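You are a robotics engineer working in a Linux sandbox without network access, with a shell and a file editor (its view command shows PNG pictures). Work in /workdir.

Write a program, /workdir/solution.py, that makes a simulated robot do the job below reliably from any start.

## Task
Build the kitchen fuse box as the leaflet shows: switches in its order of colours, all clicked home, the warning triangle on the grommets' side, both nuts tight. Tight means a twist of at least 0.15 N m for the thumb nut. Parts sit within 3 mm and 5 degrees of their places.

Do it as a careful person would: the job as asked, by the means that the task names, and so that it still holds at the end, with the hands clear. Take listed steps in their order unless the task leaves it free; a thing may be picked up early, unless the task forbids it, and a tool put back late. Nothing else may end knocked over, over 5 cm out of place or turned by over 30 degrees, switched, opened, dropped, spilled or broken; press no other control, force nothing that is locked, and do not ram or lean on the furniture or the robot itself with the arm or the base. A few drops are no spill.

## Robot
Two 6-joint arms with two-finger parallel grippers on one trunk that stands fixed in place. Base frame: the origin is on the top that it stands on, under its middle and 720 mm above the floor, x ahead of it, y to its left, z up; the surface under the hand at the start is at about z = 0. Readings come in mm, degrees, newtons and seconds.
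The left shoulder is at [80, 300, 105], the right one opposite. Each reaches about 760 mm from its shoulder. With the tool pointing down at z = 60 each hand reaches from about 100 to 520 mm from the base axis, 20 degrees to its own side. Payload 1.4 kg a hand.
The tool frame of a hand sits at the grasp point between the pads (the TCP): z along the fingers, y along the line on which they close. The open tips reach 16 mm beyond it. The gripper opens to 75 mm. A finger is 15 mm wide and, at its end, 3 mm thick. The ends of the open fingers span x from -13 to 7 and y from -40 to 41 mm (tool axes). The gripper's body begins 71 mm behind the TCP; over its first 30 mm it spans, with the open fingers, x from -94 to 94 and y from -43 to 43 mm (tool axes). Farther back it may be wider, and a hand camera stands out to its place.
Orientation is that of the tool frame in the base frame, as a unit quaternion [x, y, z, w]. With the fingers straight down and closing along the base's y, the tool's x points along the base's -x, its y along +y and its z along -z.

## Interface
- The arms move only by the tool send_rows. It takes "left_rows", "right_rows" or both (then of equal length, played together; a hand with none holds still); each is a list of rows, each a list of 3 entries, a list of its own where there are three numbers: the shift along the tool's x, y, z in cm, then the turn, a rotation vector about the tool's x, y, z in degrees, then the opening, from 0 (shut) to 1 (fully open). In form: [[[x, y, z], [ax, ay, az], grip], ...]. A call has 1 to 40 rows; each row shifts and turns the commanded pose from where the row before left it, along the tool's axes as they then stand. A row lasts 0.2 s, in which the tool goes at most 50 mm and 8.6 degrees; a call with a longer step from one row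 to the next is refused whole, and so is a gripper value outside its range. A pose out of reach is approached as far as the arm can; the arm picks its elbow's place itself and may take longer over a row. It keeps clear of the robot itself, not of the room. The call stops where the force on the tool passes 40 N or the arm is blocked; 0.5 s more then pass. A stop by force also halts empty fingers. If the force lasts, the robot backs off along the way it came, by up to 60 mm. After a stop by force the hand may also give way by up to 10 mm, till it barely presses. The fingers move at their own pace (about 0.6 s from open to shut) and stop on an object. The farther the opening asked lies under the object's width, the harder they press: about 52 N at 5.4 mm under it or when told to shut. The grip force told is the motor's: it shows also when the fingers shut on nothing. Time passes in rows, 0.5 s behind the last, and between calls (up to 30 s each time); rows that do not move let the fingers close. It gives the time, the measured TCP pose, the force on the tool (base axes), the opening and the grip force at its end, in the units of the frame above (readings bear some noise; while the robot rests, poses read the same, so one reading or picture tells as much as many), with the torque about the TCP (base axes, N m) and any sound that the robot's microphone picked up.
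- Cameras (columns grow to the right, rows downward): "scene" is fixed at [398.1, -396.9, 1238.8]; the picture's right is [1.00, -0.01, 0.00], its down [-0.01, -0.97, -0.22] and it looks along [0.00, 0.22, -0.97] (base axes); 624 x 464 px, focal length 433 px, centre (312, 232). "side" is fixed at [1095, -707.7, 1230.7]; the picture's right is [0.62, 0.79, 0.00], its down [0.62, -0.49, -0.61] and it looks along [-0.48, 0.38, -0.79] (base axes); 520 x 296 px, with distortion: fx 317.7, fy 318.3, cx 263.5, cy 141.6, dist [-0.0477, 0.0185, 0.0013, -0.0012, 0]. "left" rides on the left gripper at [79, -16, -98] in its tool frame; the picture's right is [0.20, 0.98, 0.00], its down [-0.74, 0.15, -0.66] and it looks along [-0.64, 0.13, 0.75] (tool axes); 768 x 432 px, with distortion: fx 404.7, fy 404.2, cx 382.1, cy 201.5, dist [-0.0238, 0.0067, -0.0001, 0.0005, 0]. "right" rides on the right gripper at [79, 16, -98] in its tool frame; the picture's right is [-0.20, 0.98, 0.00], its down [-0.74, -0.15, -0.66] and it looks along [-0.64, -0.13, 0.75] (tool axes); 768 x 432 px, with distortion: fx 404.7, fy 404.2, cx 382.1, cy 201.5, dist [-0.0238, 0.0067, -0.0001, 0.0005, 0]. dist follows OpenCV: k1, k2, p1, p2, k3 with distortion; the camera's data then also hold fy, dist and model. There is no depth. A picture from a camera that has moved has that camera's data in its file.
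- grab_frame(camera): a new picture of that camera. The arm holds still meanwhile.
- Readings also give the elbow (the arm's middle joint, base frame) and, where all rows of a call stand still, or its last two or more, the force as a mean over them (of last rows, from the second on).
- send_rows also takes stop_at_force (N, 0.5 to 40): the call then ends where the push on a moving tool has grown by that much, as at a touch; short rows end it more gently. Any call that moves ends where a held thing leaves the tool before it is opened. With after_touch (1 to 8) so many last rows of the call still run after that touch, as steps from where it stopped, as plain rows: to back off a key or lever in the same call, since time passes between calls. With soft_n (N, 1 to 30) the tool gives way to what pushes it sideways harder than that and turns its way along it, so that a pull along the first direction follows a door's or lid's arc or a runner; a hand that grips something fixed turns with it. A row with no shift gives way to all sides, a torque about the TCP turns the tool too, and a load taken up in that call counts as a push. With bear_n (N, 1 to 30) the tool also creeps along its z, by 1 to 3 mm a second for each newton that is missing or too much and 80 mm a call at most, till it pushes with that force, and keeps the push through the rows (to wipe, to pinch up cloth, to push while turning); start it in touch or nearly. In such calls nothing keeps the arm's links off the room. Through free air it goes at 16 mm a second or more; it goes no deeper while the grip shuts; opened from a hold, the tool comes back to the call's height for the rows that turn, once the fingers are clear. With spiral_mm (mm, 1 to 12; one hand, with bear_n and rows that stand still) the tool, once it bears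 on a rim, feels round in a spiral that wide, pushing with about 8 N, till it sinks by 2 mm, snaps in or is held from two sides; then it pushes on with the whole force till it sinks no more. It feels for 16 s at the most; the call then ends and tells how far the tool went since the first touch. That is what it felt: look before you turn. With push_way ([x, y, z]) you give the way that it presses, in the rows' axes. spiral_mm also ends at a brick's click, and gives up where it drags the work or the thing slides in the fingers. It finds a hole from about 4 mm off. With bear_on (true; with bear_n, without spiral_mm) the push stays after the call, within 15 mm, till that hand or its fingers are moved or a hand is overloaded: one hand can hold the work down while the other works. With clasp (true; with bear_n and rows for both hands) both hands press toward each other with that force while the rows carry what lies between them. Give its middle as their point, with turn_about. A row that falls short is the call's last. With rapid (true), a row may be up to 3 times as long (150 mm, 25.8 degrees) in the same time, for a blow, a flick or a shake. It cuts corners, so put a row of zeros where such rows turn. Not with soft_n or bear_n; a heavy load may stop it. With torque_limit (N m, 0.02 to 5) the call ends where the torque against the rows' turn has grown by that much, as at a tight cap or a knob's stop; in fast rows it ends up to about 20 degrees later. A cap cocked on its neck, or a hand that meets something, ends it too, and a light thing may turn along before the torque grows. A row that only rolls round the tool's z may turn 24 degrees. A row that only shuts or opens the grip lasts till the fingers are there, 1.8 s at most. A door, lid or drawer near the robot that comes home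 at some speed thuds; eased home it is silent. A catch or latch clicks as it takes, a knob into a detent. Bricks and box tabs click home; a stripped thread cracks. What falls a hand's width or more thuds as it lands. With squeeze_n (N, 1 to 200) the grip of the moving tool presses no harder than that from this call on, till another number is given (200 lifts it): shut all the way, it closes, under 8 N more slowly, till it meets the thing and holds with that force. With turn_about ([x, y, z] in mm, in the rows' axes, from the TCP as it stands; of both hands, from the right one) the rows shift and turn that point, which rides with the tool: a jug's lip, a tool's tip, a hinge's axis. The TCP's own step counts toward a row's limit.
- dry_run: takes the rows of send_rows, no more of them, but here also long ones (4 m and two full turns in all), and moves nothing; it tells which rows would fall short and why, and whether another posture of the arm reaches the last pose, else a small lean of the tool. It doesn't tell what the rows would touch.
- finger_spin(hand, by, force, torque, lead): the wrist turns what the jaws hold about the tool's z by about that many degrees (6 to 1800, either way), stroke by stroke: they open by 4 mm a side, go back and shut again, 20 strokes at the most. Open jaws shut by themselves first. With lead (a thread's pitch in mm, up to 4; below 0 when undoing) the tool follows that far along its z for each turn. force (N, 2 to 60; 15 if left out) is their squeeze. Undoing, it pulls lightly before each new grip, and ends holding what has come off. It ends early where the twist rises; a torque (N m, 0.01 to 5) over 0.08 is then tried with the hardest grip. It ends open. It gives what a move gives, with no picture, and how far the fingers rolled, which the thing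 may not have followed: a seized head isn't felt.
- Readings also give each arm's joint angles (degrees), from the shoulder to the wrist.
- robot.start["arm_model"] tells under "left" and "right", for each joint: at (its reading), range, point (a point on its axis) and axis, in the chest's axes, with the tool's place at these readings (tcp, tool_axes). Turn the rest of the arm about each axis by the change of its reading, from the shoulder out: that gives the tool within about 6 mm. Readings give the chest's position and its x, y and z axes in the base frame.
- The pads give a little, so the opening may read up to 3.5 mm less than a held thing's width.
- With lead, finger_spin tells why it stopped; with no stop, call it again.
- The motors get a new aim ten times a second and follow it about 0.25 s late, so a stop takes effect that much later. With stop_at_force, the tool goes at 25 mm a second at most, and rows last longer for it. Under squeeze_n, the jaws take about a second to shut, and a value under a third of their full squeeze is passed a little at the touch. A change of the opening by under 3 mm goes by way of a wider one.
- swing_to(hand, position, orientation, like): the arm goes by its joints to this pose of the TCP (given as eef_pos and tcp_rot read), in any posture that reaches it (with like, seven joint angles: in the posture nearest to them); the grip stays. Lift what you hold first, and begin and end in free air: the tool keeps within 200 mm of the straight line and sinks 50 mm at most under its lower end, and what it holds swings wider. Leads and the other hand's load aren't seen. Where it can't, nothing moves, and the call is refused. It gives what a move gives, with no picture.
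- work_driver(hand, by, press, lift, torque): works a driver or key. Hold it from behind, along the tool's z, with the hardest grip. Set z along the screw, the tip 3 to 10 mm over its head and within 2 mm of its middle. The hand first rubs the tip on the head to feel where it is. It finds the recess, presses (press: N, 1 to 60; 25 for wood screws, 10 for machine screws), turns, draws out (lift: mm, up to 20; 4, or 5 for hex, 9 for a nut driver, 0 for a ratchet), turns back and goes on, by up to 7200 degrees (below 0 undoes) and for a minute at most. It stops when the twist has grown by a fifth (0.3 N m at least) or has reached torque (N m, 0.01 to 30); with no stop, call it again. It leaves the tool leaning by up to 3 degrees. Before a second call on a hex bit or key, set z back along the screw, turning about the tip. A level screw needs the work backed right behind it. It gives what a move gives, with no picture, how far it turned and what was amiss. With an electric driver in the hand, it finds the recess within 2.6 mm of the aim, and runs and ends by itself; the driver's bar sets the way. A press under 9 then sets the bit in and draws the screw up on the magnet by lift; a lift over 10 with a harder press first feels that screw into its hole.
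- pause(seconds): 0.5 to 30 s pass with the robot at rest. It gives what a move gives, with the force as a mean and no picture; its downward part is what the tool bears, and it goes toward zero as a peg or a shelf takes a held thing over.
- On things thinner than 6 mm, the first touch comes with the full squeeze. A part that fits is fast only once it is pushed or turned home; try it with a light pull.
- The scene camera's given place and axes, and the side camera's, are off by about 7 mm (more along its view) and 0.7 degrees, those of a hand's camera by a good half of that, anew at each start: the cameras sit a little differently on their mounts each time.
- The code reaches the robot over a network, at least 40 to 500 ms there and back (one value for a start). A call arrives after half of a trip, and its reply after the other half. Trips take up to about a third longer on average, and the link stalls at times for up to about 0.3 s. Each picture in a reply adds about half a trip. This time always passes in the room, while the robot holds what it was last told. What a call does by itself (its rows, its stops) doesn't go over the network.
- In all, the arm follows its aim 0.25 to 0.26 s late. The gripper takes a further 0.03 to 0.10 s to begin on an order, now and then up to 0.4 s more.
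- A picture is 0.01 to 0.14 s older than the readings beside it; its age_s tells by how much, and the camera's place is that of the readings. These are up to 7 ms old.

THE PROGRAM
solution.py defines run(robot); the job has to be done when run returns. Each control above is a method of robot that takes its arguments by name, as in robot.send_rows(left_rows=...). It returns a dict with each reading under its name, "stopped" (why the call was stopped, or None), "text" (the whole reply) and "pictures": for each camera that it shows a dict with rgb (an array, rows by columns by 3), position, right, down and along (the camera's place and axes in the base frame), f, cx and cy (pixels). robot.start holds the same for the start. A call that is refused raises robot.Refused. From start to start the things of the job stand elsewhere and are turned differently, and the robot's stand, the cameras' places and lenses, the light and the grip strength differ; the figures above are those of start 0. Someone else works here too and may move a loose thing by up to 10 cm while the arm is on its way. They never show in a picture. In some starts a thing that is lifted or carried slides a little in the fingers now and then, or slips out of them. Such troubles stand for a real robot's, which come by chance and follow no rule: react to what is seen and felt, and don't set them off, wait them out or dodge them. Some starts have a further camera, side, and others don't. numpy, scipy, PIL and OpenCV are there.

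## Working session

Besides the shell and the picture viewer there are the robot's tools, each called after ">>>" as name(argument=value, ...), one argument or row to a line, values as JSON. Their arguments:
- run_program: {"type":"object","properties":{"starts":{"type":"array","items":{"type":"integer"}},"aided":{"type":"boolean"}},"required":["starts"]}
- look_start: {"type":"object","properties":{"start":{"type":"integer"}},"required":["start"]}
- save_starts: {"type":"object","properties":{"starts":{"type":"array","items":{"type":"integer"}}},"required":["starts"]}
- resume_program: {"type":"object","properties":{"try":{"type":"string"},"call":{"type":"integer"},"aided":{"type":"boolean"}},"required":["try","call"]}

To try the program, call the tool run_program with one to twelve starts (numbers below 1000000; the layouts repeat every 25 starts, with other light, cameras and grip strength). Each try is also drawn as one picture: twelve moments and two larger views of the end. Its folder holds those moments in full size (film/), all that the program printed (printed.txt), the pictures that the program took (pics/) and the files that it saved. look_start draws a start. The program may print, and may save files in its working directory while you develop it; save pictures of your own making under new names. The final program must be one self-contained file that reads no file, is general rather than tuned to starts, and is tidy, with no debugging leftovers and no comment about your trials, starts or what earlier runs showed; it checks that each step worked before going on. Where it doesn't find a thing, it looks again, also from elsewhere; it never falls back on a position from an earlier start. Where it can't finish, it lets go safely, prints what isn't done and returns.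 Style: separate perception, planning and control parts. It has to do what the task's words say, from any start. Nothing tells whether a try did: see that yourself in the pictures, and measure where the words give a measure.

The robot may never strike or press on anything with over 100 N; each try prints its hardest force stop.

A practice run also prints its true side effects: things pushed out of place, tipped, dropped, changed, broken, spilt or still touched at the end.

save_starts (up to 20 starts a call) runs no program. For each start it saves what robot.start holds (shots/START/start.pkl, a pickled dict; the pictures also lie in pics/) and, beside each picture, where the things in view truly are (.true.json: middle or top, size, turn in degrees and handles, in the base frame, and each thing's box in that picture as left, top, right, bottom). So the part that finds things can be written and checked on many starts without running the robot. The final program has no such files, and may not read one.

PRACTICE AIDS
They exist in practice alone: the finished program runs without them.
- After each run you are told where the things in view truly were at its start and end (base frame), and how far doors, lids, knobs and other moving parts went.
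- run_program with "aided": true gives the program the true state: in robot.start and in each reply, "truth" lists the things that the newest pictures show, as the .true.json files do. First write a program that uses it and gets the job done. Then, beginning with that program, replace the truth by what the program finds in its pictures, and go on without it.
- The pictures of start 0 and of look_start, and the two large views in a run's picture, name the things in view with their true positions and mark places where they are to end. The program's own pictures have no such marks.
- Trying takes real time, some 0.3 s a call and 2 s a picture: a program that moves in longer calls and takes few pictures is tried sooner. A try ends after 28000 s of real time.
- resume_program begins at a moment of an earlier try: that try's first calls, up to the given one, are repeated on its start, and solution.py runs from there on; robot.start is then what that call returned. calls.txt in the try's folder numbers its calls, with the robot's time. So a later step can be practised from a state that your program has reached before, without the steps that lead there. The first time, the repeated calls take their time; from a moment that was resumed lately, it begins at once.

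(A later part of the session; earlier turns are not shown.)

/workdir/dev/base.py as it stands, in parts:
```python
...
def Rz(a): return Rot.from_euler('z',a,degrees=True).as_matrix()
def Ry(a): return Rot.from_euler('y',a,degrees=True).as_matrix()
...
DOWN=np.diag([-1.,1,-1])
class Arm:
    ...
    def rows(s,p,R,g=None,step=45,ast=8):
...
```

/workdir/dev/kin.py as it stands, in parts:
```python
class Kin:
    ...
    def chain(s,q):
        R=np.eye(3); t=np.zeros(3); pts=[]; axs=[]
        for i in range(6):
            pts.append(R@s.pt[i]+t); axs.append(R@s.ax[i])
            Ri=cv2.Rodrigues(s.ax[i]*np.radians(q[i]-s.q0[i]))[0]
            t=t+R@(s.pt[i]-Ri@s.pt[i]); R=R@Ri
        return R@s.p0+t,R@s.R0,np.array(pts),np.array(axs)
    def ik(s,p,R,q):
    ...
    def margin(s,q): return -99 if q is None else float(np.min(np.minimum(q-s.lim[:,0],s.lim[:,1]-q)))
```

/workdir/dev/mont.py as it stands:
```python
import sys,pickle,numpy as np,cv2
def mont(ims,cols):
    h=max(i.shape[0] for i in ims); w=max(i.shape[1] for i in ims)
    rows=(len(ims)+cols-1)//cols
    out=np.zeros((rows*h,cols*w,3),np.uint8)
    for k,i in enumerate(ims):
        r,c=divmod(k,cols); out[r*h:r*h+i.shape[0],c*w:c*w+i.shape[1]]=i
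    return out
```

>>> run_program(
  starts=[0],
)

```text
start 0: the program ran to its end; ended at 43 s after 41 calls; force stops 0; side effects: none; picture: runs/004_start0/film.png
truly, at the start (base frame, mm): busbar comb middle [97.0, 127.0, 5.0], turned -54.0 degrees; cable grommet middle [178.0, -248.0, 10.0], turned 167.0 degrees; cable grommet middle [187.0, -358.0, 10.0], turned -32.0 degrees; fuse box cover middle [623.0, -469.0, 34.0], turned -174.0 degrees; red main switch middle [589.0, 159.0, 41.0], turned 19.0 degrees; surge protector base middle [449.0, 232.0, 29.0], turned 143.0 degrees; black leakage switch middle [173.0, 314.0, 41.0], turned 157.0 degrees; purple hob breaker middle [355.0, 99.0, 41.0], turned -87.0 degrees; blue oven breaker middle [298.0, -12.0, 41.0], turned -87.0 degrees; yellow socket breaker middle [361.0, 213.0, 41.0], turned -119.0 degrees; orange fridge breaker middle [349.0, 48.0, 41.0], turned -86.0 degrees; green light breaker middle [397.0, 149.0, 41.0], turned -86.0 degrees; surge cartridge middle [237.0, 179.0, 12.0], turned 174.0 degrees; blue neutral bar middle [305.0, -387.0, 12.0], turned -61.0 degrees; green earth bar middle [526.0, 287.0, 12.0], turned -115.0 degrees; clear window middle [388.0, -568.0, 9.0], turned -18.0 degrees
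truly, at the end (base frame, mm): busbar comb middle [97.0, 127.0, 5.0], turned -54.0 degrees; cable grommet middle [178.0, -248.0, 10.0], turned 167.0 degrees; cable grommet middle [187.0, -358.0, 10.0], turned -32.0 degrees; fuse box cover middle [623.0, -469.0, 34.0], turned -174.0 degrees; red main switch middle [589.0, 159.0, 41.0], turned 19.0 degrees; surge protector base middle [449.0, 232.0, 29.0], turned 143.0 degrees; black leakage switch middle [173.0, 314.0, 41.0], turned 157.0 degrees; purple hob breaker middle [355.0, 99.0, 41.0], turned -87.0 degrees; blue oven breaker middle [298.0, -12.0, 41.0], turned -87.0 degrees; yellow socket breaker middle [361.0, 213.0, 41.0], turned -119.0 degrees; orange fridge breaker middle [349.0, 48.0, 41.0], turned -86.0 degrees; green light breaker middle [397.0, 149.0, 41.0], turned -86.0 degrees; surge cartridge middle [237.0, 179.0, 12.0], turned 174.0 degrees; blue neutral bar middle [305.0, -387.0, 12.0], turned -61.0 degrees; green earth bar middle [526.0, 287.0, 12.0], turned -115.0 degrees; clear window middle [388.0, -568.0, 9.0], turned -18.0 degrees
err [-11.4  -1.    5.7] [0.1 1.1 0.7] None [-2.0, 0.1, 0.0] [21.5, 30.7, 0.0, 39.8, 70.4, 89.3, 0.0] [] 7.1
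right go [ 530 -220  250] err [ -0.3   2.4 -10.7] [-0.   2.3  0.3] None [6.9, 1.2, 4.9] [9.8, 27.4, 0.0, 48.8, 66.2, 89.7, 0.2] [] 8.7
right go [ 540 -300  250] err [ -2.2   0.2 -12. ] [ 0.2  2.3 -0.3] None [2.2, -0.1, 1.6] [0.0, 27.3, 0.0, 49.2, 65.7, 90.0, 0.4] [] 10.0
right go [ 400 -250  200] err [13.5 -0.2 -3.4] [ 0.4 -1.  -0.3] None [5.2, 0.9, 3.4] [7.9, 16.3, 0.0, 68.6, 79.0, 89.7, 0.0] [] 11.7
right go [ 400 -150  190] err [-7.3 -3.2 -0.6] [0.3 0.7 0.6] None [-5.4, -3.5, -4.6] [23.6, 19.1, 0.0, 66.5, 79.9, 89.4, -0.6] [] 13.3
right go [380 -50 190] err [1.4 1.4 3. ] [ 1.5 -1.2  0.5] None [-6.8, -4.4, -5.0] [37.8, 29.4, 0.0, 50.7, 83.1, 89.3, -0.6] [] 14.8
right go [ 300 -200  160] err [ 6.9  5.3 -3.4] [ 0.4 -0.2 -0.2] None [3.9, 2.2, 2.4] [22.9, 9.0, 0.0, 87.7, 83.1, 89.7, 0.5] [] 16.5
right go [ 300 -120  150] err [-5.5 -2.8 -0.6] [ 0.   0.6 -0. ] None [-3.7, -2.9, -3.4] [36.9, 15.2, 0.0, 81.8, 83.4, 89.6, 0.0] [] 17.9
right go [ 260 -160  160] err [4.  7.7 0.7] [ 0.8 -0.7  0.8] None [2.3, 2.3, 3.0] [35.6, 4.6, 0.0, 91.4, 82.9, 89.7, -0.1] [] 19.2
skip [300, -200, 120] -20 -5.169784947938638
skip [280, -140, 110] -20 -4.289000411816232
right go [ 300 -200  160] err [-3.5  0.6 -1.4] [ 0.3 -0.3 -0.2] None [-4.3, -1.8, -3.2] [22.8, 6.3, 0.0, 90.2, 83.1, 89.8, 0.4] [] 20.6
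right go [ 300 -200  160] err [ 6.6  3.2 -1.6] [ 0.2 -0.3  1.5] None [4.2, 0.6, 2.0] [13.3, 0.0, 0.0, 97.0, 82.6, 89.8, 79.2] [] 23.8
right go [ 300 -200  160] err [-1.3 -1.1 -1.4] [ 0.3 -0.3 -2. ] None [-4.0, -1.8, -3.0] [22.1, 6.6, 0.0, 89.9, 83.2, 89.8, 1.5] [] 27.2
right go [ 300 -200  160] err [ 5.1  2.7 -1.7] [ 0.4 -0.3 -2.7] None [4.4, 2.7, 2.1] [31.9, -0.1, 0.0, 97.1, 82.7, 89.8, -78.1] [] 30.3
right go [ 300 -200  160] err [-2.8  0.9 -1.6] [ 0.3 -0.2  2.7] None [-3.3, -1.0, -2.8] [23.3, 6.6, 0.0, 89.9, 83.1, 89.8, -2.0] [] 33.6
right go [ 300 -450  160] err [ 0.1  0.2 -1.3] [-0.9 -0.7  0.7] None [-4.8, 2.9, -3.3] [-31.6, 11.5, 0.0, 84.0, 83.4, 90.4, -0.3] [] 35.7
right go [ 230 -480  150] err [-0.3  0.7 -0.1] [ 0.9  1.6 -0. ] None [3.0, -3.1, 3.2] [-46.3, 5.9, 0.0, 93.1, 82.8, 90.5, 0.3] [] 37.0
right go [ 480 -450  160] err [-8.4  1.2  1.6] [ 0.3  1.1 -1.2] None [-6.7, 2.0, -3.8] [-19.8, 32.2, 0.0, 54.3, 74.6, 90.4, 0.9] [] 39.1
right go [ 500 -450  160] err [ -2.5   2.  -12.3] [-0.4  3.1  2.3] None [6.6, -1.7, 2.5] [-24.5, 28.5, 0.0, 65.9, 68.5, 88.9, 81.9] [] 42.5
```

```bash
cd /workdir; cat > dev/show.py <<'E'
import sys,glob,cv2,os
sys.path.insert(0,os.path.dirname(__file__))
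from mont import mont
# show.py out cols scale files...
out,cols,sc=sys.argv[1],int(sys.argv[2]),float(sys.argv[3])
ims=[]
for f in sys.argv[4:]:
    im=cv2.imread(f)
    if 'left' in f or 'right' in f: im=im[::-1,::-1].copy()
    im=cv2.resize(im,None,fx=sc,fy=sc,interpolation=cv2.INTER_CUBIC if sc>1 else cv2.INTER_AREA)
    cv2.putText(im,os.path.basename(f)[:-4],(5,18),0,0.6,(0,255,255),2); ims.append(im)
cv2.imwrite(out,mont(ims,cols))
E
ls runs/004_start0/pics/*.png | tr '\n' ' '; F=($(ls runs/004_start0/pics/*right.png)); python3 dev/show.py view/a.png 2 1.2 ${F[@]:1:6}; python3 dev/show.py view/b.png 2 1.2 ${F[@]:7:6};  python3 dev/show.py view/c.png 2 1.2 ${F[@]:13:8}
```

```text
runs/004_start0/pics/000_left.png runs/004_start0/pics/000_right.png runs/004_start0/pics/000_scene.png runs/004_start0/pics/000_side.png runs/004_start0/pics/003_right.png runs/004_start0/pics/005_right.png runs/004_start0/pics/008_right.png runs/004_start0/pics/010_right.png runs/004_start0/pics/012_right.png runs/004_start0/pics/014_right.png runs/004_start0/pics/017_right.png runs/004_start0/pics/019_right.png runs/004_start0/pics/021_right.png runs/004_start0/pics/023_right.png runs/004_start0/pics/026_right.png runs/004_start0/pics/028_right.png runs/004_start0/pics/032_right.png runs/004_start0/pics/036_right.png runs/004_start0/pics/040_right.png runs/004_start0/pics/042_right.png runs/004_start0/pics/044_right.png runs/004_start0/pics/047_right.png runs/004_start0/pics/048_scene.png 
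```

View /workdir/view/a.png

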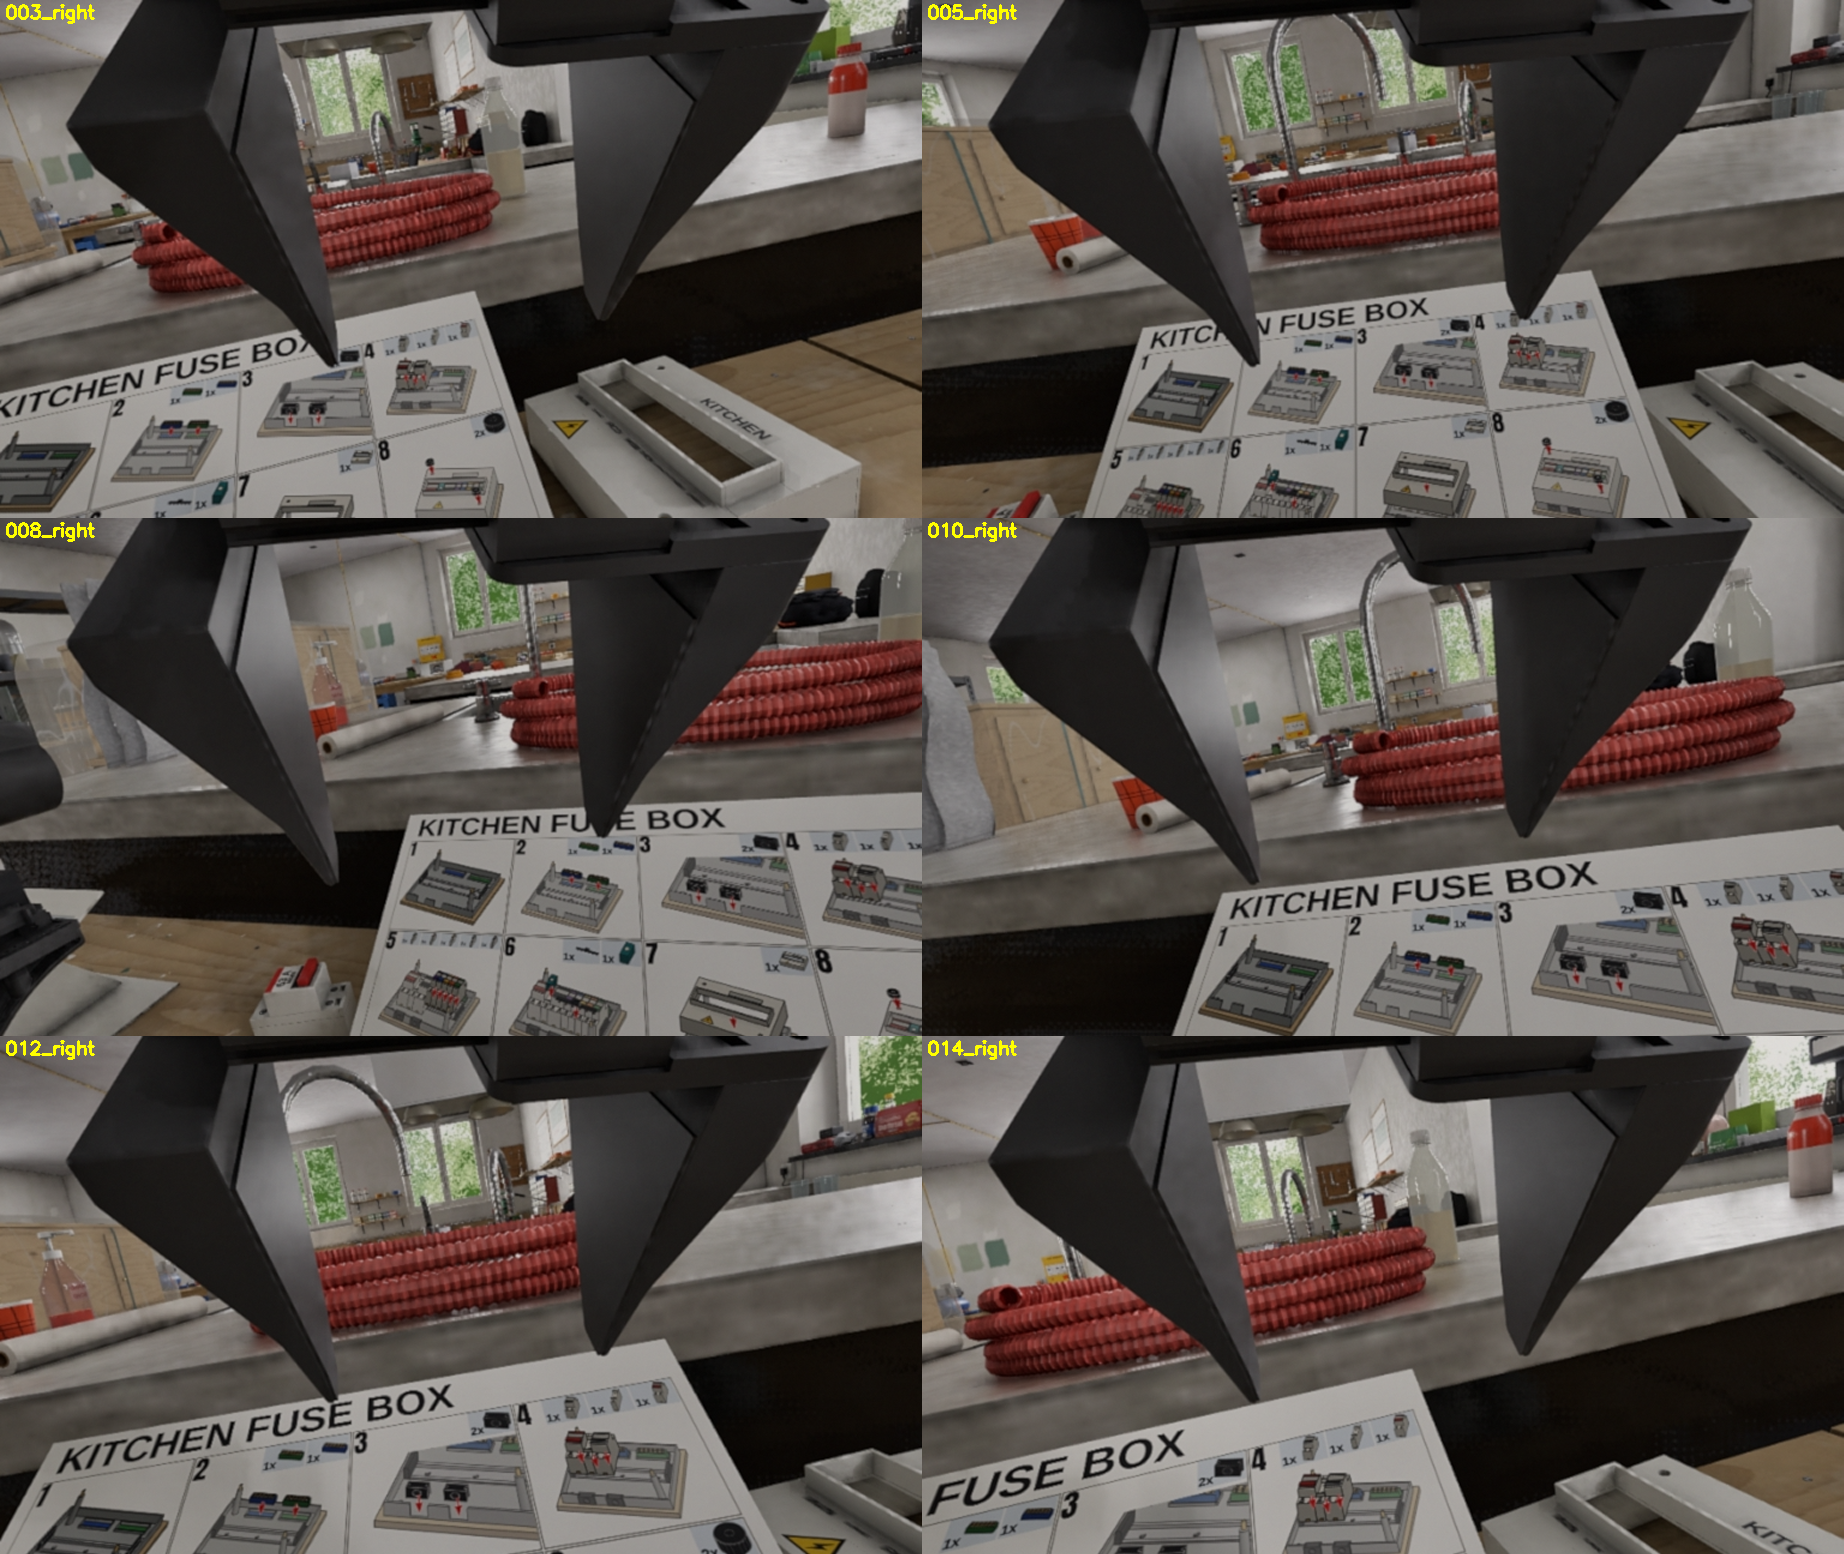

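View /workdir/view/b.png

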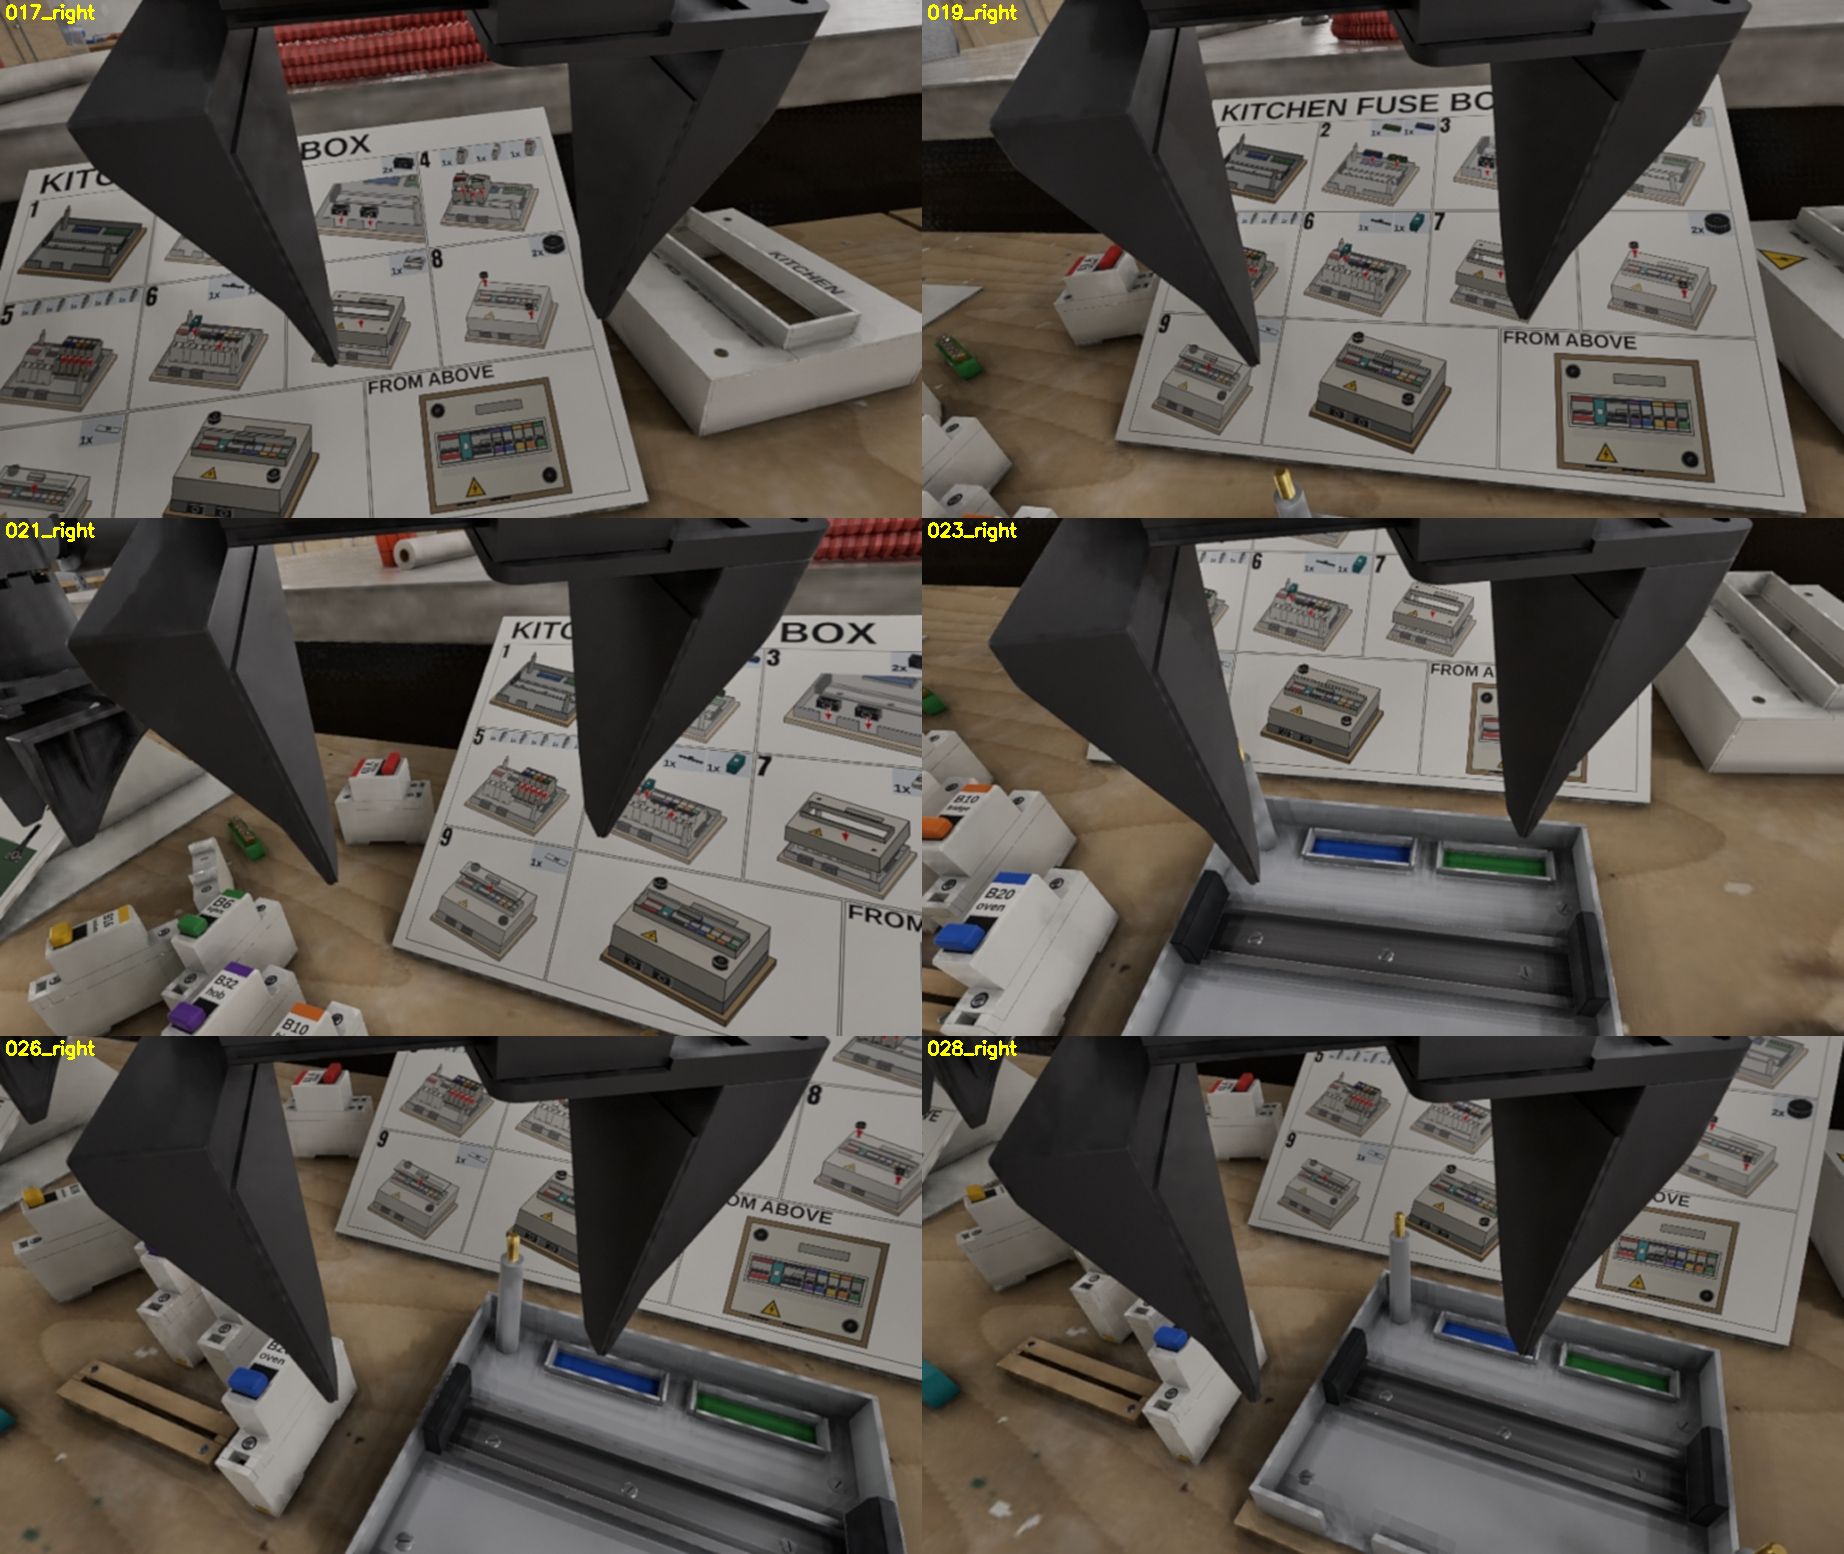

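View /workdir/view/c.png

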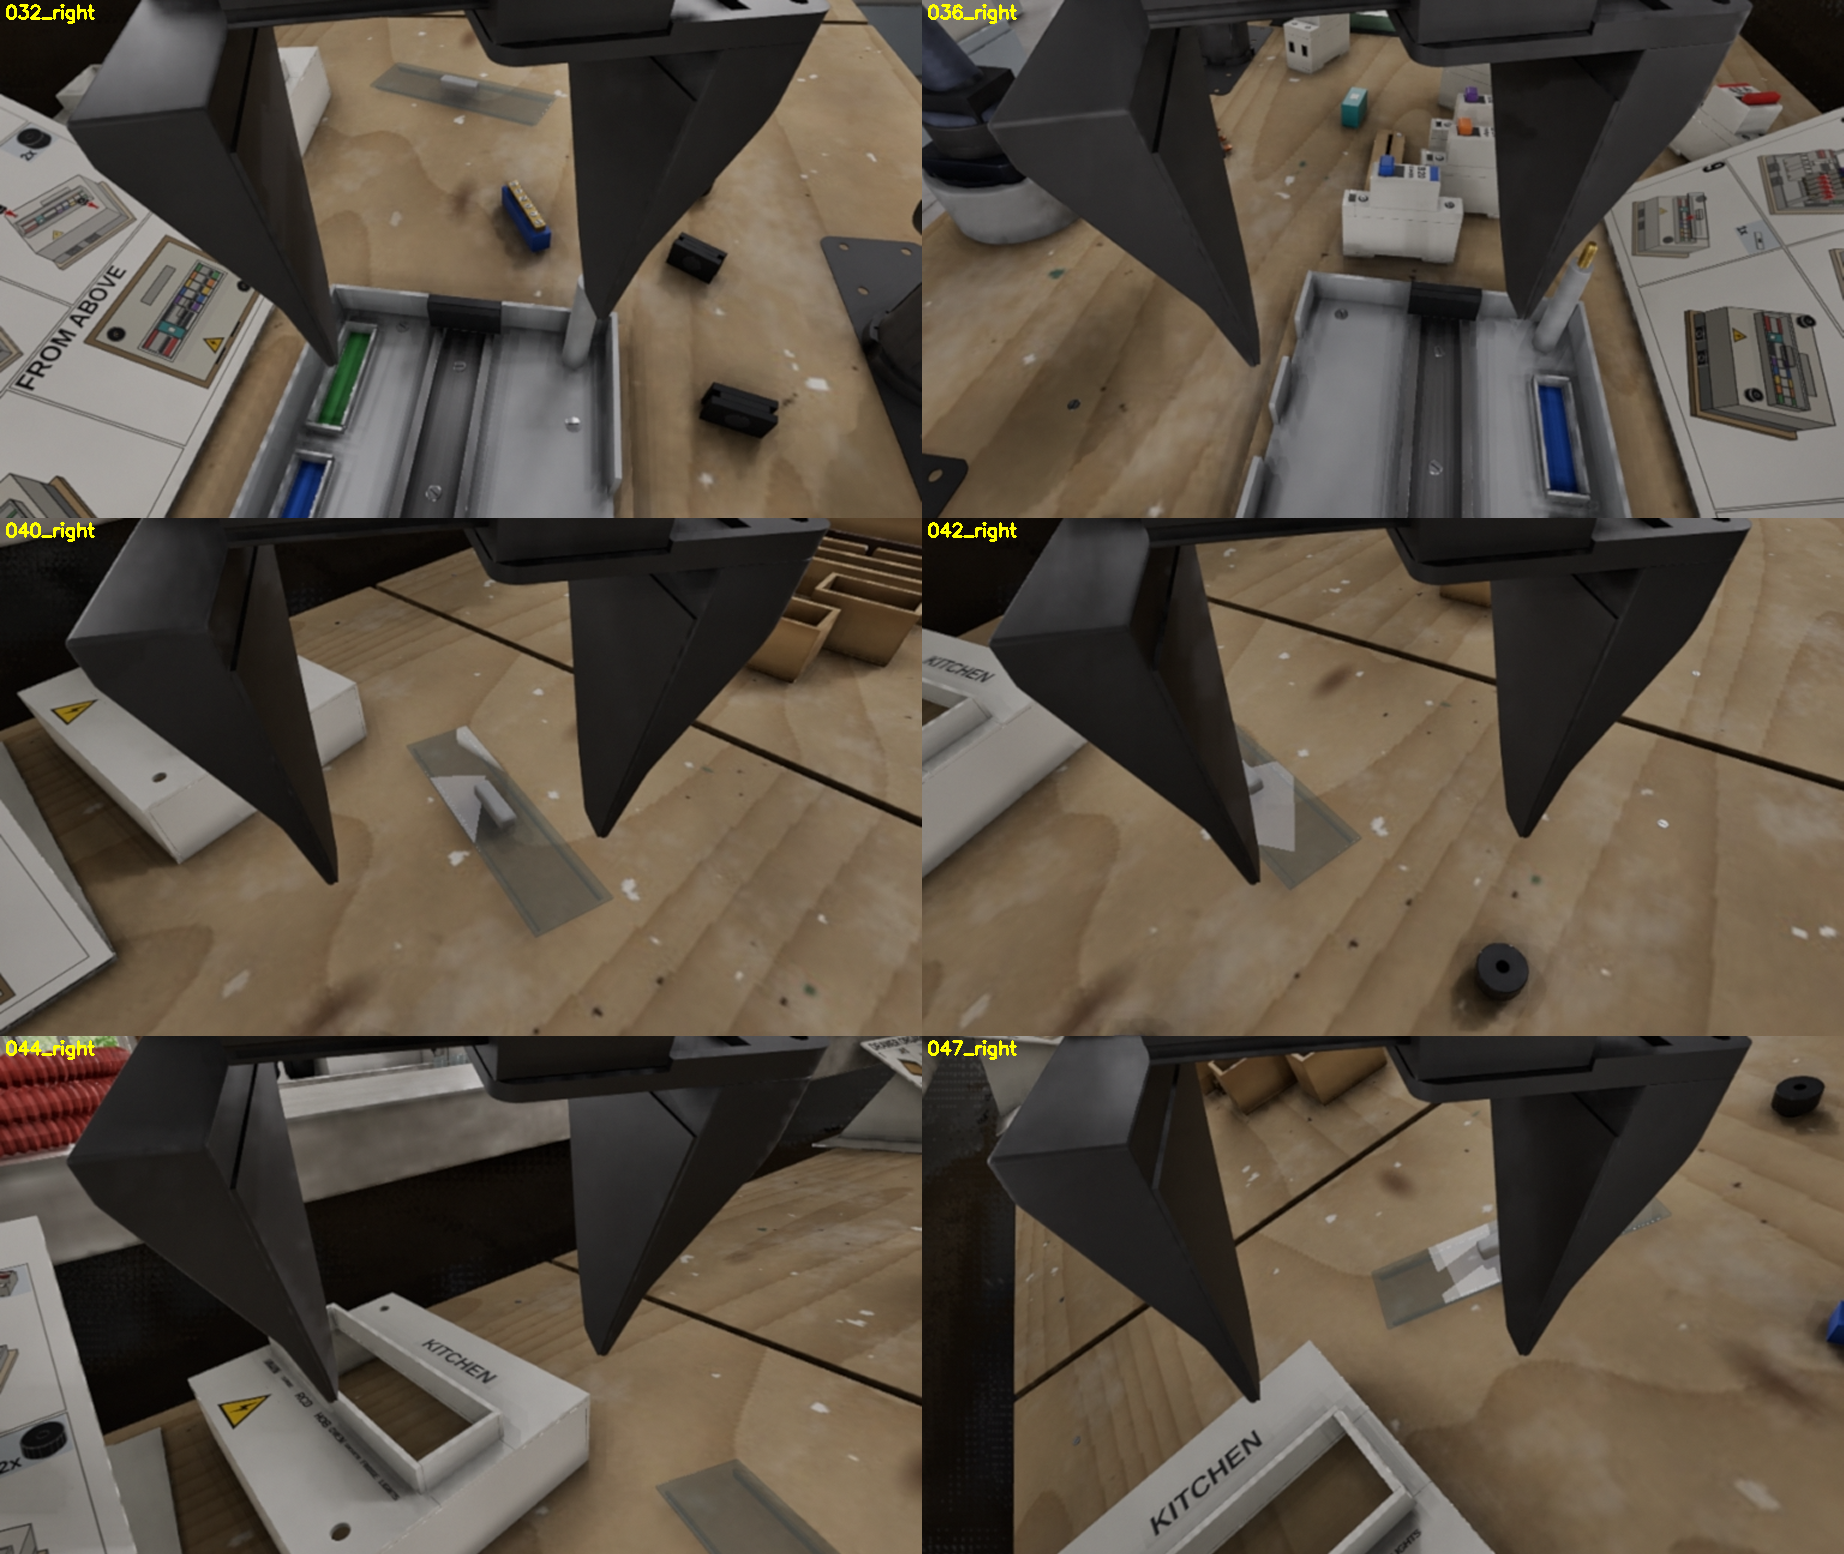

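```bash
cd /workdir; python3 dev/show.py view/a.png 4 0.6 $(for s in 1 2 4 5 6 7 9 10 13 15 22 23; do echo shots/$s/pics/000_right.png; done)
cat > dev/cam.py <<'E'
import json,numpy as np,cv2
class Cam:
    def __init__(s,d):
        s.c=np.array(d['position'],float); M=np.array([d['right'],d['down'],d['along']],float); U,_,V=np.linalg.svd(M); s.R=U@V
        s.K=np.array([[d['f'],0,d['cx']],[0,d.get('fy',d['f']),d['cy']],[0,0,1.]]); s.d=np.array(d.get('dist',[0]*5),float)
    def ray(s,uv):
        n=cv2.undistortPoints(np.array(uv,float).reshape(-1,1,2),s.K,s.d).reshape(-1,2)
        return np.c_[n,np.ones(len(n))]@s.R
    def plane(s,uv,z):
        r=s.ray(uv); return s.c+r*((z-s.c[2])/r[:,2:3])
    def proj(s,P):
        X=(np.array(P,float).reshape(-1,3)-s.c)@s.R.T
        return cv2.projectPoints(X,np.zeros(3),np.zeros(3),s.K,s.d)[0].reshape(-1,2)
def load(f):
    f=f.replace('.png','')
    return Cam(json.load(open(f+'.json'))),cv2.imread(f+'.png')
def tri(obs):
    A=np.zeros((3,3)); b=np.zeros(3)
    for c,uv in obs:
        r=c.ray(uv)[0]; r/=np.linalg.norm(r); M=np.eye(3)-np.outer(r,r); A+=M; b+=M@c.c
    return np.linalg.solve(A,b)
E
python3 - <<'E'
import sys; sys.path.insert(0,'dev')
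from cam import *
def o(n,x,y): # from montage coords at 1.2 rotated
    c,_=load(f'runs/004_start0/pics/{n:03d}_right'); return c,(767-(x%922)/1.2,431-(y%518)/1.2)
print('BR',tri([o(17,648,500),o(19,1805,512),o(23,1650,802),o(28,1788,1343)]))
print('BL',tri([o(19,1117,440),o(21,394,945),o(26,336,1233),o(28,1248,1223)]))
print('TR',tri([o(17,543,107),o(19,1717,76),o(3,476,292),o(12,666,1339),o(14,1413,1370)]))
print('TL',tri([o(17,28,170),o(21,503,617),o(8,409,815),o(10,1222,893),o(12,53,1443)]))
E
```

```text
BR [ 457.33575122 -339.67988944   20.29558307]
BL [458.59481285  66.55800444  -9.33730067]
TR [ 689.62085032 -330.0867724   169.35539086]
TL [699.07665076  73.62443217 156.01904607]
```

View /workdir/view/a.png

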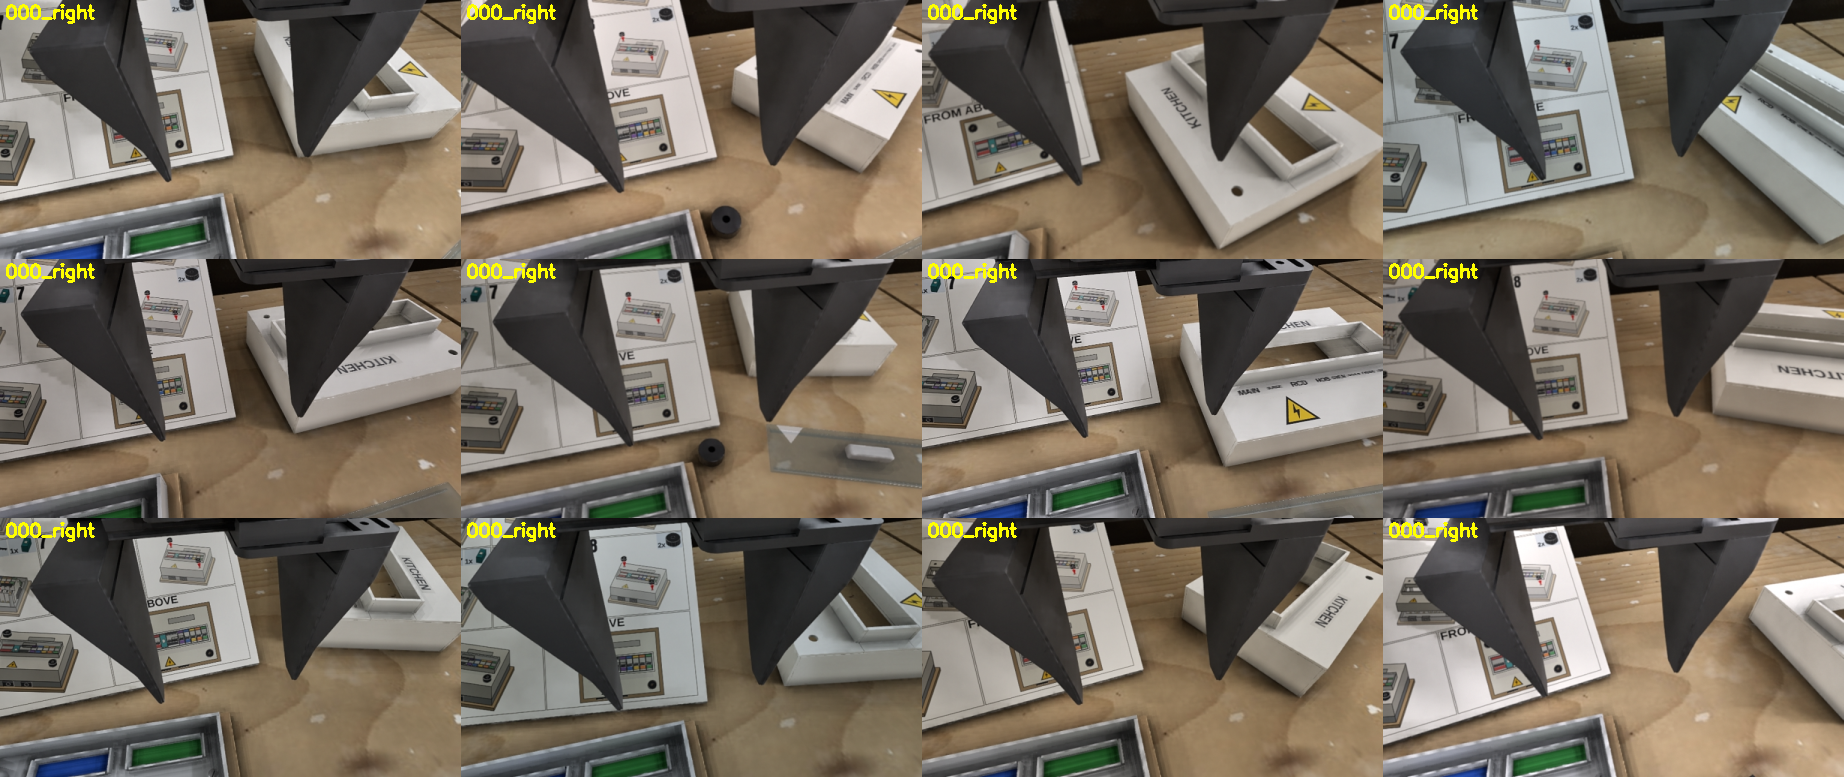

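```bash
cd /workdir; cat > dev/rec.py <<'E'
class Rec:
    def __init__(s,r): s.r=r; s.start=r.start; s.Refused=r.Refused; s.log=[('start',{},r.start,None)]; s.tag=None
    def __getattr__(s,n):
        f=getattr(s.r,n)
        def call(**k):
            o=f(**k); s.log.append((n,k,o,s.tag)); return o
        return call
    def save(s): pickle.dump(s.log,open('log.pkl','wb'))
E
cat dev/base.py dev/kin.py dev/rec.py > solution.py; cat >> solution.py <<'E'
def pose(h,x,y,tilt,roll=0):
    a=np.degrees(np.arctan2(y-(300 if h=='left' else -300),x-60))
    return Rz(a)@Ry(-tilt)@DOWN@Rz(roll)
def run(robot):
    robot=Rec(robot)
    A={h:Arm(robot,h) for h in ('left','right')}; K={h:Kin(robot.start,h) for h in A}
    def go(h,p,t,roll=0,g=None,pic=True):
        a=A[h]; k=K[h]; p=np.array(p,float)
        for tt in range(t,t+45,3):
            Rm=pose(h,p[0],p[1],tt,roll)
            if k.margin(k.ik(p,Rm,k.q0))>2: break
        else: print('skip',p); return
        q0=k.ik(a.p,a.R,k.q0); q1=k.ik(p,Rm,k.q0)
        n=int(np.abs(q1-q0).max()/6)+1; rows=[]
        for i in range(1,n+1):
            pp,RR,_,_=k.chain(q0+(q1-q0)*i/n) if i<n else (p,Rm,0,0)
            pp=pp.copy(); pp[2]=max(pp[2],min(p[2],a.p[2]))
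            rows+=a.rows(pp,RR,g)
        robot.tag=(h,a.p.copy(),a.R.copy())
        for i in range(0,len(rows),40):
            a.last=robot.send_rows(**{h+'_rows':rows[i:i+40]})
            if a.last['stopped'] or 'out of reach' in a.last['text']: print('!!',p,a.last['text'][-500:])
        if pic: robot.grab_frame(camera=h)
    def around(h,c,zc,z,rolls,d=25):
        for r in rolls:
            Rm=pose(h,c[0],c[1],0,r)
            off=(z-zc)*0.55-d+0
            p=np.array([c[0],c[1],z])+Rm[:,0]*off
            go(h,p,0,r)
    h='right'
    go(h,[330,-250,150],0,pic=False)
    around(h,(335,-165),20,150,[0,-50,-100,50,100])
    go(h,[300,-200,150],0,0,pic=False)
    for p in [(200,-150,130),(200,-220,130),(240,-100,125),(380,-120,125),(380,-210,125),(330,-90,125),(330,-240,125)]:
        go(h,p,0,0)
    go(h,[350,-160,125],0,80); go(h,[280,-200,125],0,100); go(h,[350,-160,125],0,-80,); go(h,[280,-120,125],0,-100)
    go(h,[250,-300,140],0,0,pic=False)
    around(h,(187,-358),10,60,[0,-60,60,105])
    around(h,(305,-387),10,60,[105,50,0,-60])
    around(h,(190,-480),5,55,[-60,0,60])
    around(h,(388,-568),5,80,[60,0,-60])
    go(h,[400,-480,150],0,0); go(h,[520,-470,150],20,0); go(h,[560,-440,140],30,60);go(h,[560,-500,140],30,-60)
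    go(h,[400,-400,150],0,0,pic=False)
    go(h,[300,-450,150],0,0,pic=False)
    h='left'
    go(h,[350,250,140],0,0)
    around(h,(449,232),40,120,[0,-50,-100,50,100])
    around(h,(361,213),50,122,[100,50,0,-50,-100])
    around(h,(298,0),50,122,[-100,-50,0,50,100])
    go(h,[260,200,130],0,0,pic=False)
    around(h,(190,300),50,122,[0,50,-50])
    go(h,[190,160,130],0,0,pic=False)
    around(h,(225,179),10,65,[0,-40])
    go(h,[120,140,100],0,0,pic=False)
    around(h,(97,127),5,55,[0,-50,-100,50,100])
    go(h,[150,140,130],0,0,pic=False)
    go(h,[400,200,140],10,0,pic=False)
    go(h,[540,180,135],25,0); go(h,[550,140,135],25,50); go(h,[550,200,135],25,-50)
    go(h,[490,290,110],15,0); go(h,[510,300,100],15,70)
    robot.grab_frame(camera='scene')
    robot.save()
E
```

```text
(no output)
```

>>> run_program(
  starts=[0],
  aided=true,
)

```text
start 0: the program ran to its end; ended at 197 s after 141 calls; force stops 0; side effects: none; picture: runs/005_start0/film.png
truly, at the start (base frame, mm): busbar comb middle [97.0, 127.0, 5.0], turned -54.0 degrees; cable grommet middle [178.0, -248.0, 10.0], turned 167.0 degrees; cable grommet middle [187.0, -358.0, 10.0], turned -32.0 degrees; fuse box cover middle [623.0, -469.0, 34.0], turned -174.0 degrees; red main switch middle [589.0, 159.0, 41.0], turned 19.0 degrees; surge protector base middle [449.0, 232.0, 29.0], turned 143.0 degrees; black leakage switch middle [173.0, 314.0, 41.0], turned 157.0 degrees; purple hob breaker middle [355.0, 99.0, 41.0], turned -87.0 degrees; blue oven breaker middle [298.0, -12.0, 41.0], turned -87.0 degrees; yellow socket breaker middle [361.0, 213.0, 41.0], turned -119.0 degrees; orange fridge breaker middle [349.0, 48.0, 41.0], turned -86.0 degrees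; green light breaker middle [397.0, 149.0, 41.0], turned -86.0 degrees; surge cartridge middle [237.0, 179.0, 12.0], turned 174.0 degrees; blue neutral bar middle [305.0, -387.0, 12.0], turned -61.0 degrees; green earth bar middle [526.0, 287.0, 12.0], turned -115.0 degrees; clear window middle [388.0, -568.0, 9.0], turned -18.0 degrees
truly, at the end (base frame, mm): busbar comb middle [97.0, 127.0, 5.0], turned -54.0 degrees; cable grommet middle [178.0, -248.0, 10.0], turned 167.0 degrees; cable grommet middle [187.0, -358.0, 10.0], turned -32.0 degrees; fuse box cover middle [623.0, -469.0, 34.0], turned -174.0 degrees; red main switch middle [589.0, 159.0, 41.0], turned 19.0 degrees; surge protector base middle [449.0, 232.0, 29.0], turned 143.0 degrees; black leakage switch middle [173.0, 314.0, 41.0], turned 157.0 degrees; purple hob breaker middle [355.0, 99.0, 41.0], turned -87.0 degrees; blue oven breaker middle [298.0, -12.0, 41.0], turned -87.0 degrees; yellow socket breaker middle [361.0, 213.0, 41.0], turned -119.0 degrees; orange fridge breaker middle [349.0, 48.0, 41.0], turned -86.0 degrees; green light breaker middle [397.0, 149.0, 41.0], turned -86.0 degrees; surge cartridge middle [237.0, 179.0, 12.0], turned 174.0 degrees; blue neutral bar middle [305.0, -387.0, 12.0], turned -61.0 degrees; green earth bar middle [526.0, 287.0, 12.0], turned -115.0 degrees; clear window middle [388.0, -568.0, 9.0], turned -18.0 degrees
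_tcp_rot: [0.363, 0.932, -0.003, -0.014]
right_contact_force: [1.1, -1.0, 0.2]
right_moment: [-0.02, 0.1, 0.04]
right_grip_width: 74.8
right_grasp_force: 0.0
right_joint angles: [-37.0, 12.5, 0.0, 84.5, 84.5, 90.8, 5.6]
right_elbow: [122.3, -344.9, 360.5]
left joints allow a turn about the tool's z of: [190.0, 0.0]
chest position: [0.1, -0.1, 105.0]
chest axes: [[1.0, 0.0, 0.0], [0.0, 1.0, 0.0], [0.0, 0.0, 1.0]]
!! [540. 180. 135.]  body; short by 30.0 mm and 3.0 degrees)
right_eef_pos: [283.0, -465.2, 153.5]
right_tcp_rot: [0.363, 0.932, -0.003, -0.014]
right_contact_force: [0.9, -1.7, 0.4]
right_moment: [-0.03, 0.08, 0.04]
right_grip_width: 74.8
right_grasp_force: 0.1
right_joint angles: [-37.0, 12.5, 0.0, 84.5, 84.5, 90.8, 5.6]
right_elbow: [122.3, -344.9, 360.5]
left joints allow a turn about the tool's z of: [190.0, 0.0]
chest position: [0.1, -0.1, 105.0]
chest axes: [[1.0, 0.0, 0.0], [0.0, 1.0, 0.0], [0.0, 0.0, 1.0]]
!! [550. 200. 135.] s body; short by 1.0 mm and 3.0 degrees)
right_eef_pos: [283.0, -465.2, 153.5]
right_tcp_rot: [0.363, 0.932, -0.003, -0.014]
right_contact_force: [0.6, -1.2, 1.3]
right_moment: [-0.04, 0.04, 0.04]
right_grip_width: 74.8
right_grasp_force: 0.1
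right_joint angles: [-37.0, 12.5, 0.0, 84.5, 84.5, 90.7, 5.6]
right_elbow: [122.3, -344.9, 360.5]
left joints allow a turn about the tool's z of: [210.0, 0.0]
chest position: [0.1, -0.1, 105.0]
chest axes: [[1.0, 0.0, 0.0], [0.0, 1.0, 0.0], [0.0, 0.0, 1.0]]
!! [490. 290. 110.] 's body; short by 14.0 mm and 5.0 degrees)
right_eef_pos: [283.0, -465.2, 153.5]
right_tcp_rot: [0.363, 0.932, -0.003, -0.014]
right_contact_force: [1.1, -0.3, 1.4]
right_moment: [0.0, 0.06, 0.02]
right_grip_width: 74.8
right_grasp_force: 0.1
right_joint angles: [-37.0, 12.5, 0.0, 84.5, 84.5, 90.7, 5.6]
right_elbow: [122.3, -344.9, 360.5]
left joints allow a turn about the tool's z of: [210.0, 0.0]
chest position: [0.1, -0.1, 105.0]
chest axes: [[1.0, 0.0, 0.0], [0.0, 1.0, 0.0], [0.0, 0.0, 1.0]]
!! [510. 300. 100.] s body; short by 2.0 mm and 5.0 degrees)
right_eef_pos: [283.0, -465.3, 153.6]
right_tcp_rot: [0.363, 0.932, -0.003, -0.014]
right_contact_force: [1.3, -1.4, 1.0]
right_moment: [-0.02, 0.07, 0.02]
right_grip_width: 74.8
right_grasp_force: 0.1
right_joint angles: [-37.0, 12.5, 0.0, 84.5, 84.5, 90.7, 5.6]
right_elbow: [122.3, -344.9, 360.5]
left joints allow a turn about the tool's z of: [210.0, 0.0]
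chest position: [0.1, -0.1, 105.0]
chest axes: [[1.0, 0.0, 0.0], [0.0, 1.0, 0.0], [0.0, 0.0, 1.0]]
```

```bash
cd /workdir; ls runs/*|head -30; free -g; df -h . | tail -1; python3 -c "import cv2,scipy,numpy; print(cv2.__version__,scipy.__version__,numpy.__version__)"; which gcc cc g++ clang
```

```text
runs/003_start0:
calls.txt
film
film.png
pics
printed.txt
solution.py

runs/004_start0:
calls.txt
film
film.png
pics
printed.txt
solution.py

runs/005_start0:
calls.txt
film
film.png
log.pkl
pics
printed.txt
solution.py
               total        used        free      shared  buff/cache   available
Mem:               3           0           3           0           0           3
Swap:              0           0           0
/dev/vda        252G  1.6G   80G   2% /
4.12.0 1.16.1 2.3.5which: no gcc in (/usr/local/sbin:/usr/local/bin:/usr/sbin:/usr/bin:/sbin:/bin)
which: no cc in (/usr/local/sbin:/usr/local/bin:/usr/sbin:/usr/bin:/sbin:/bin)
which: no g++ in (/usr/local/sbin:/usr/local/bin:/usr/sbin:/usr/bin:/sbin:/bin)
which: no clang in (/usr/local/sbin:/usr/local/bin:/usr/sbin:/usr/bin:/sbin:/bin)
```

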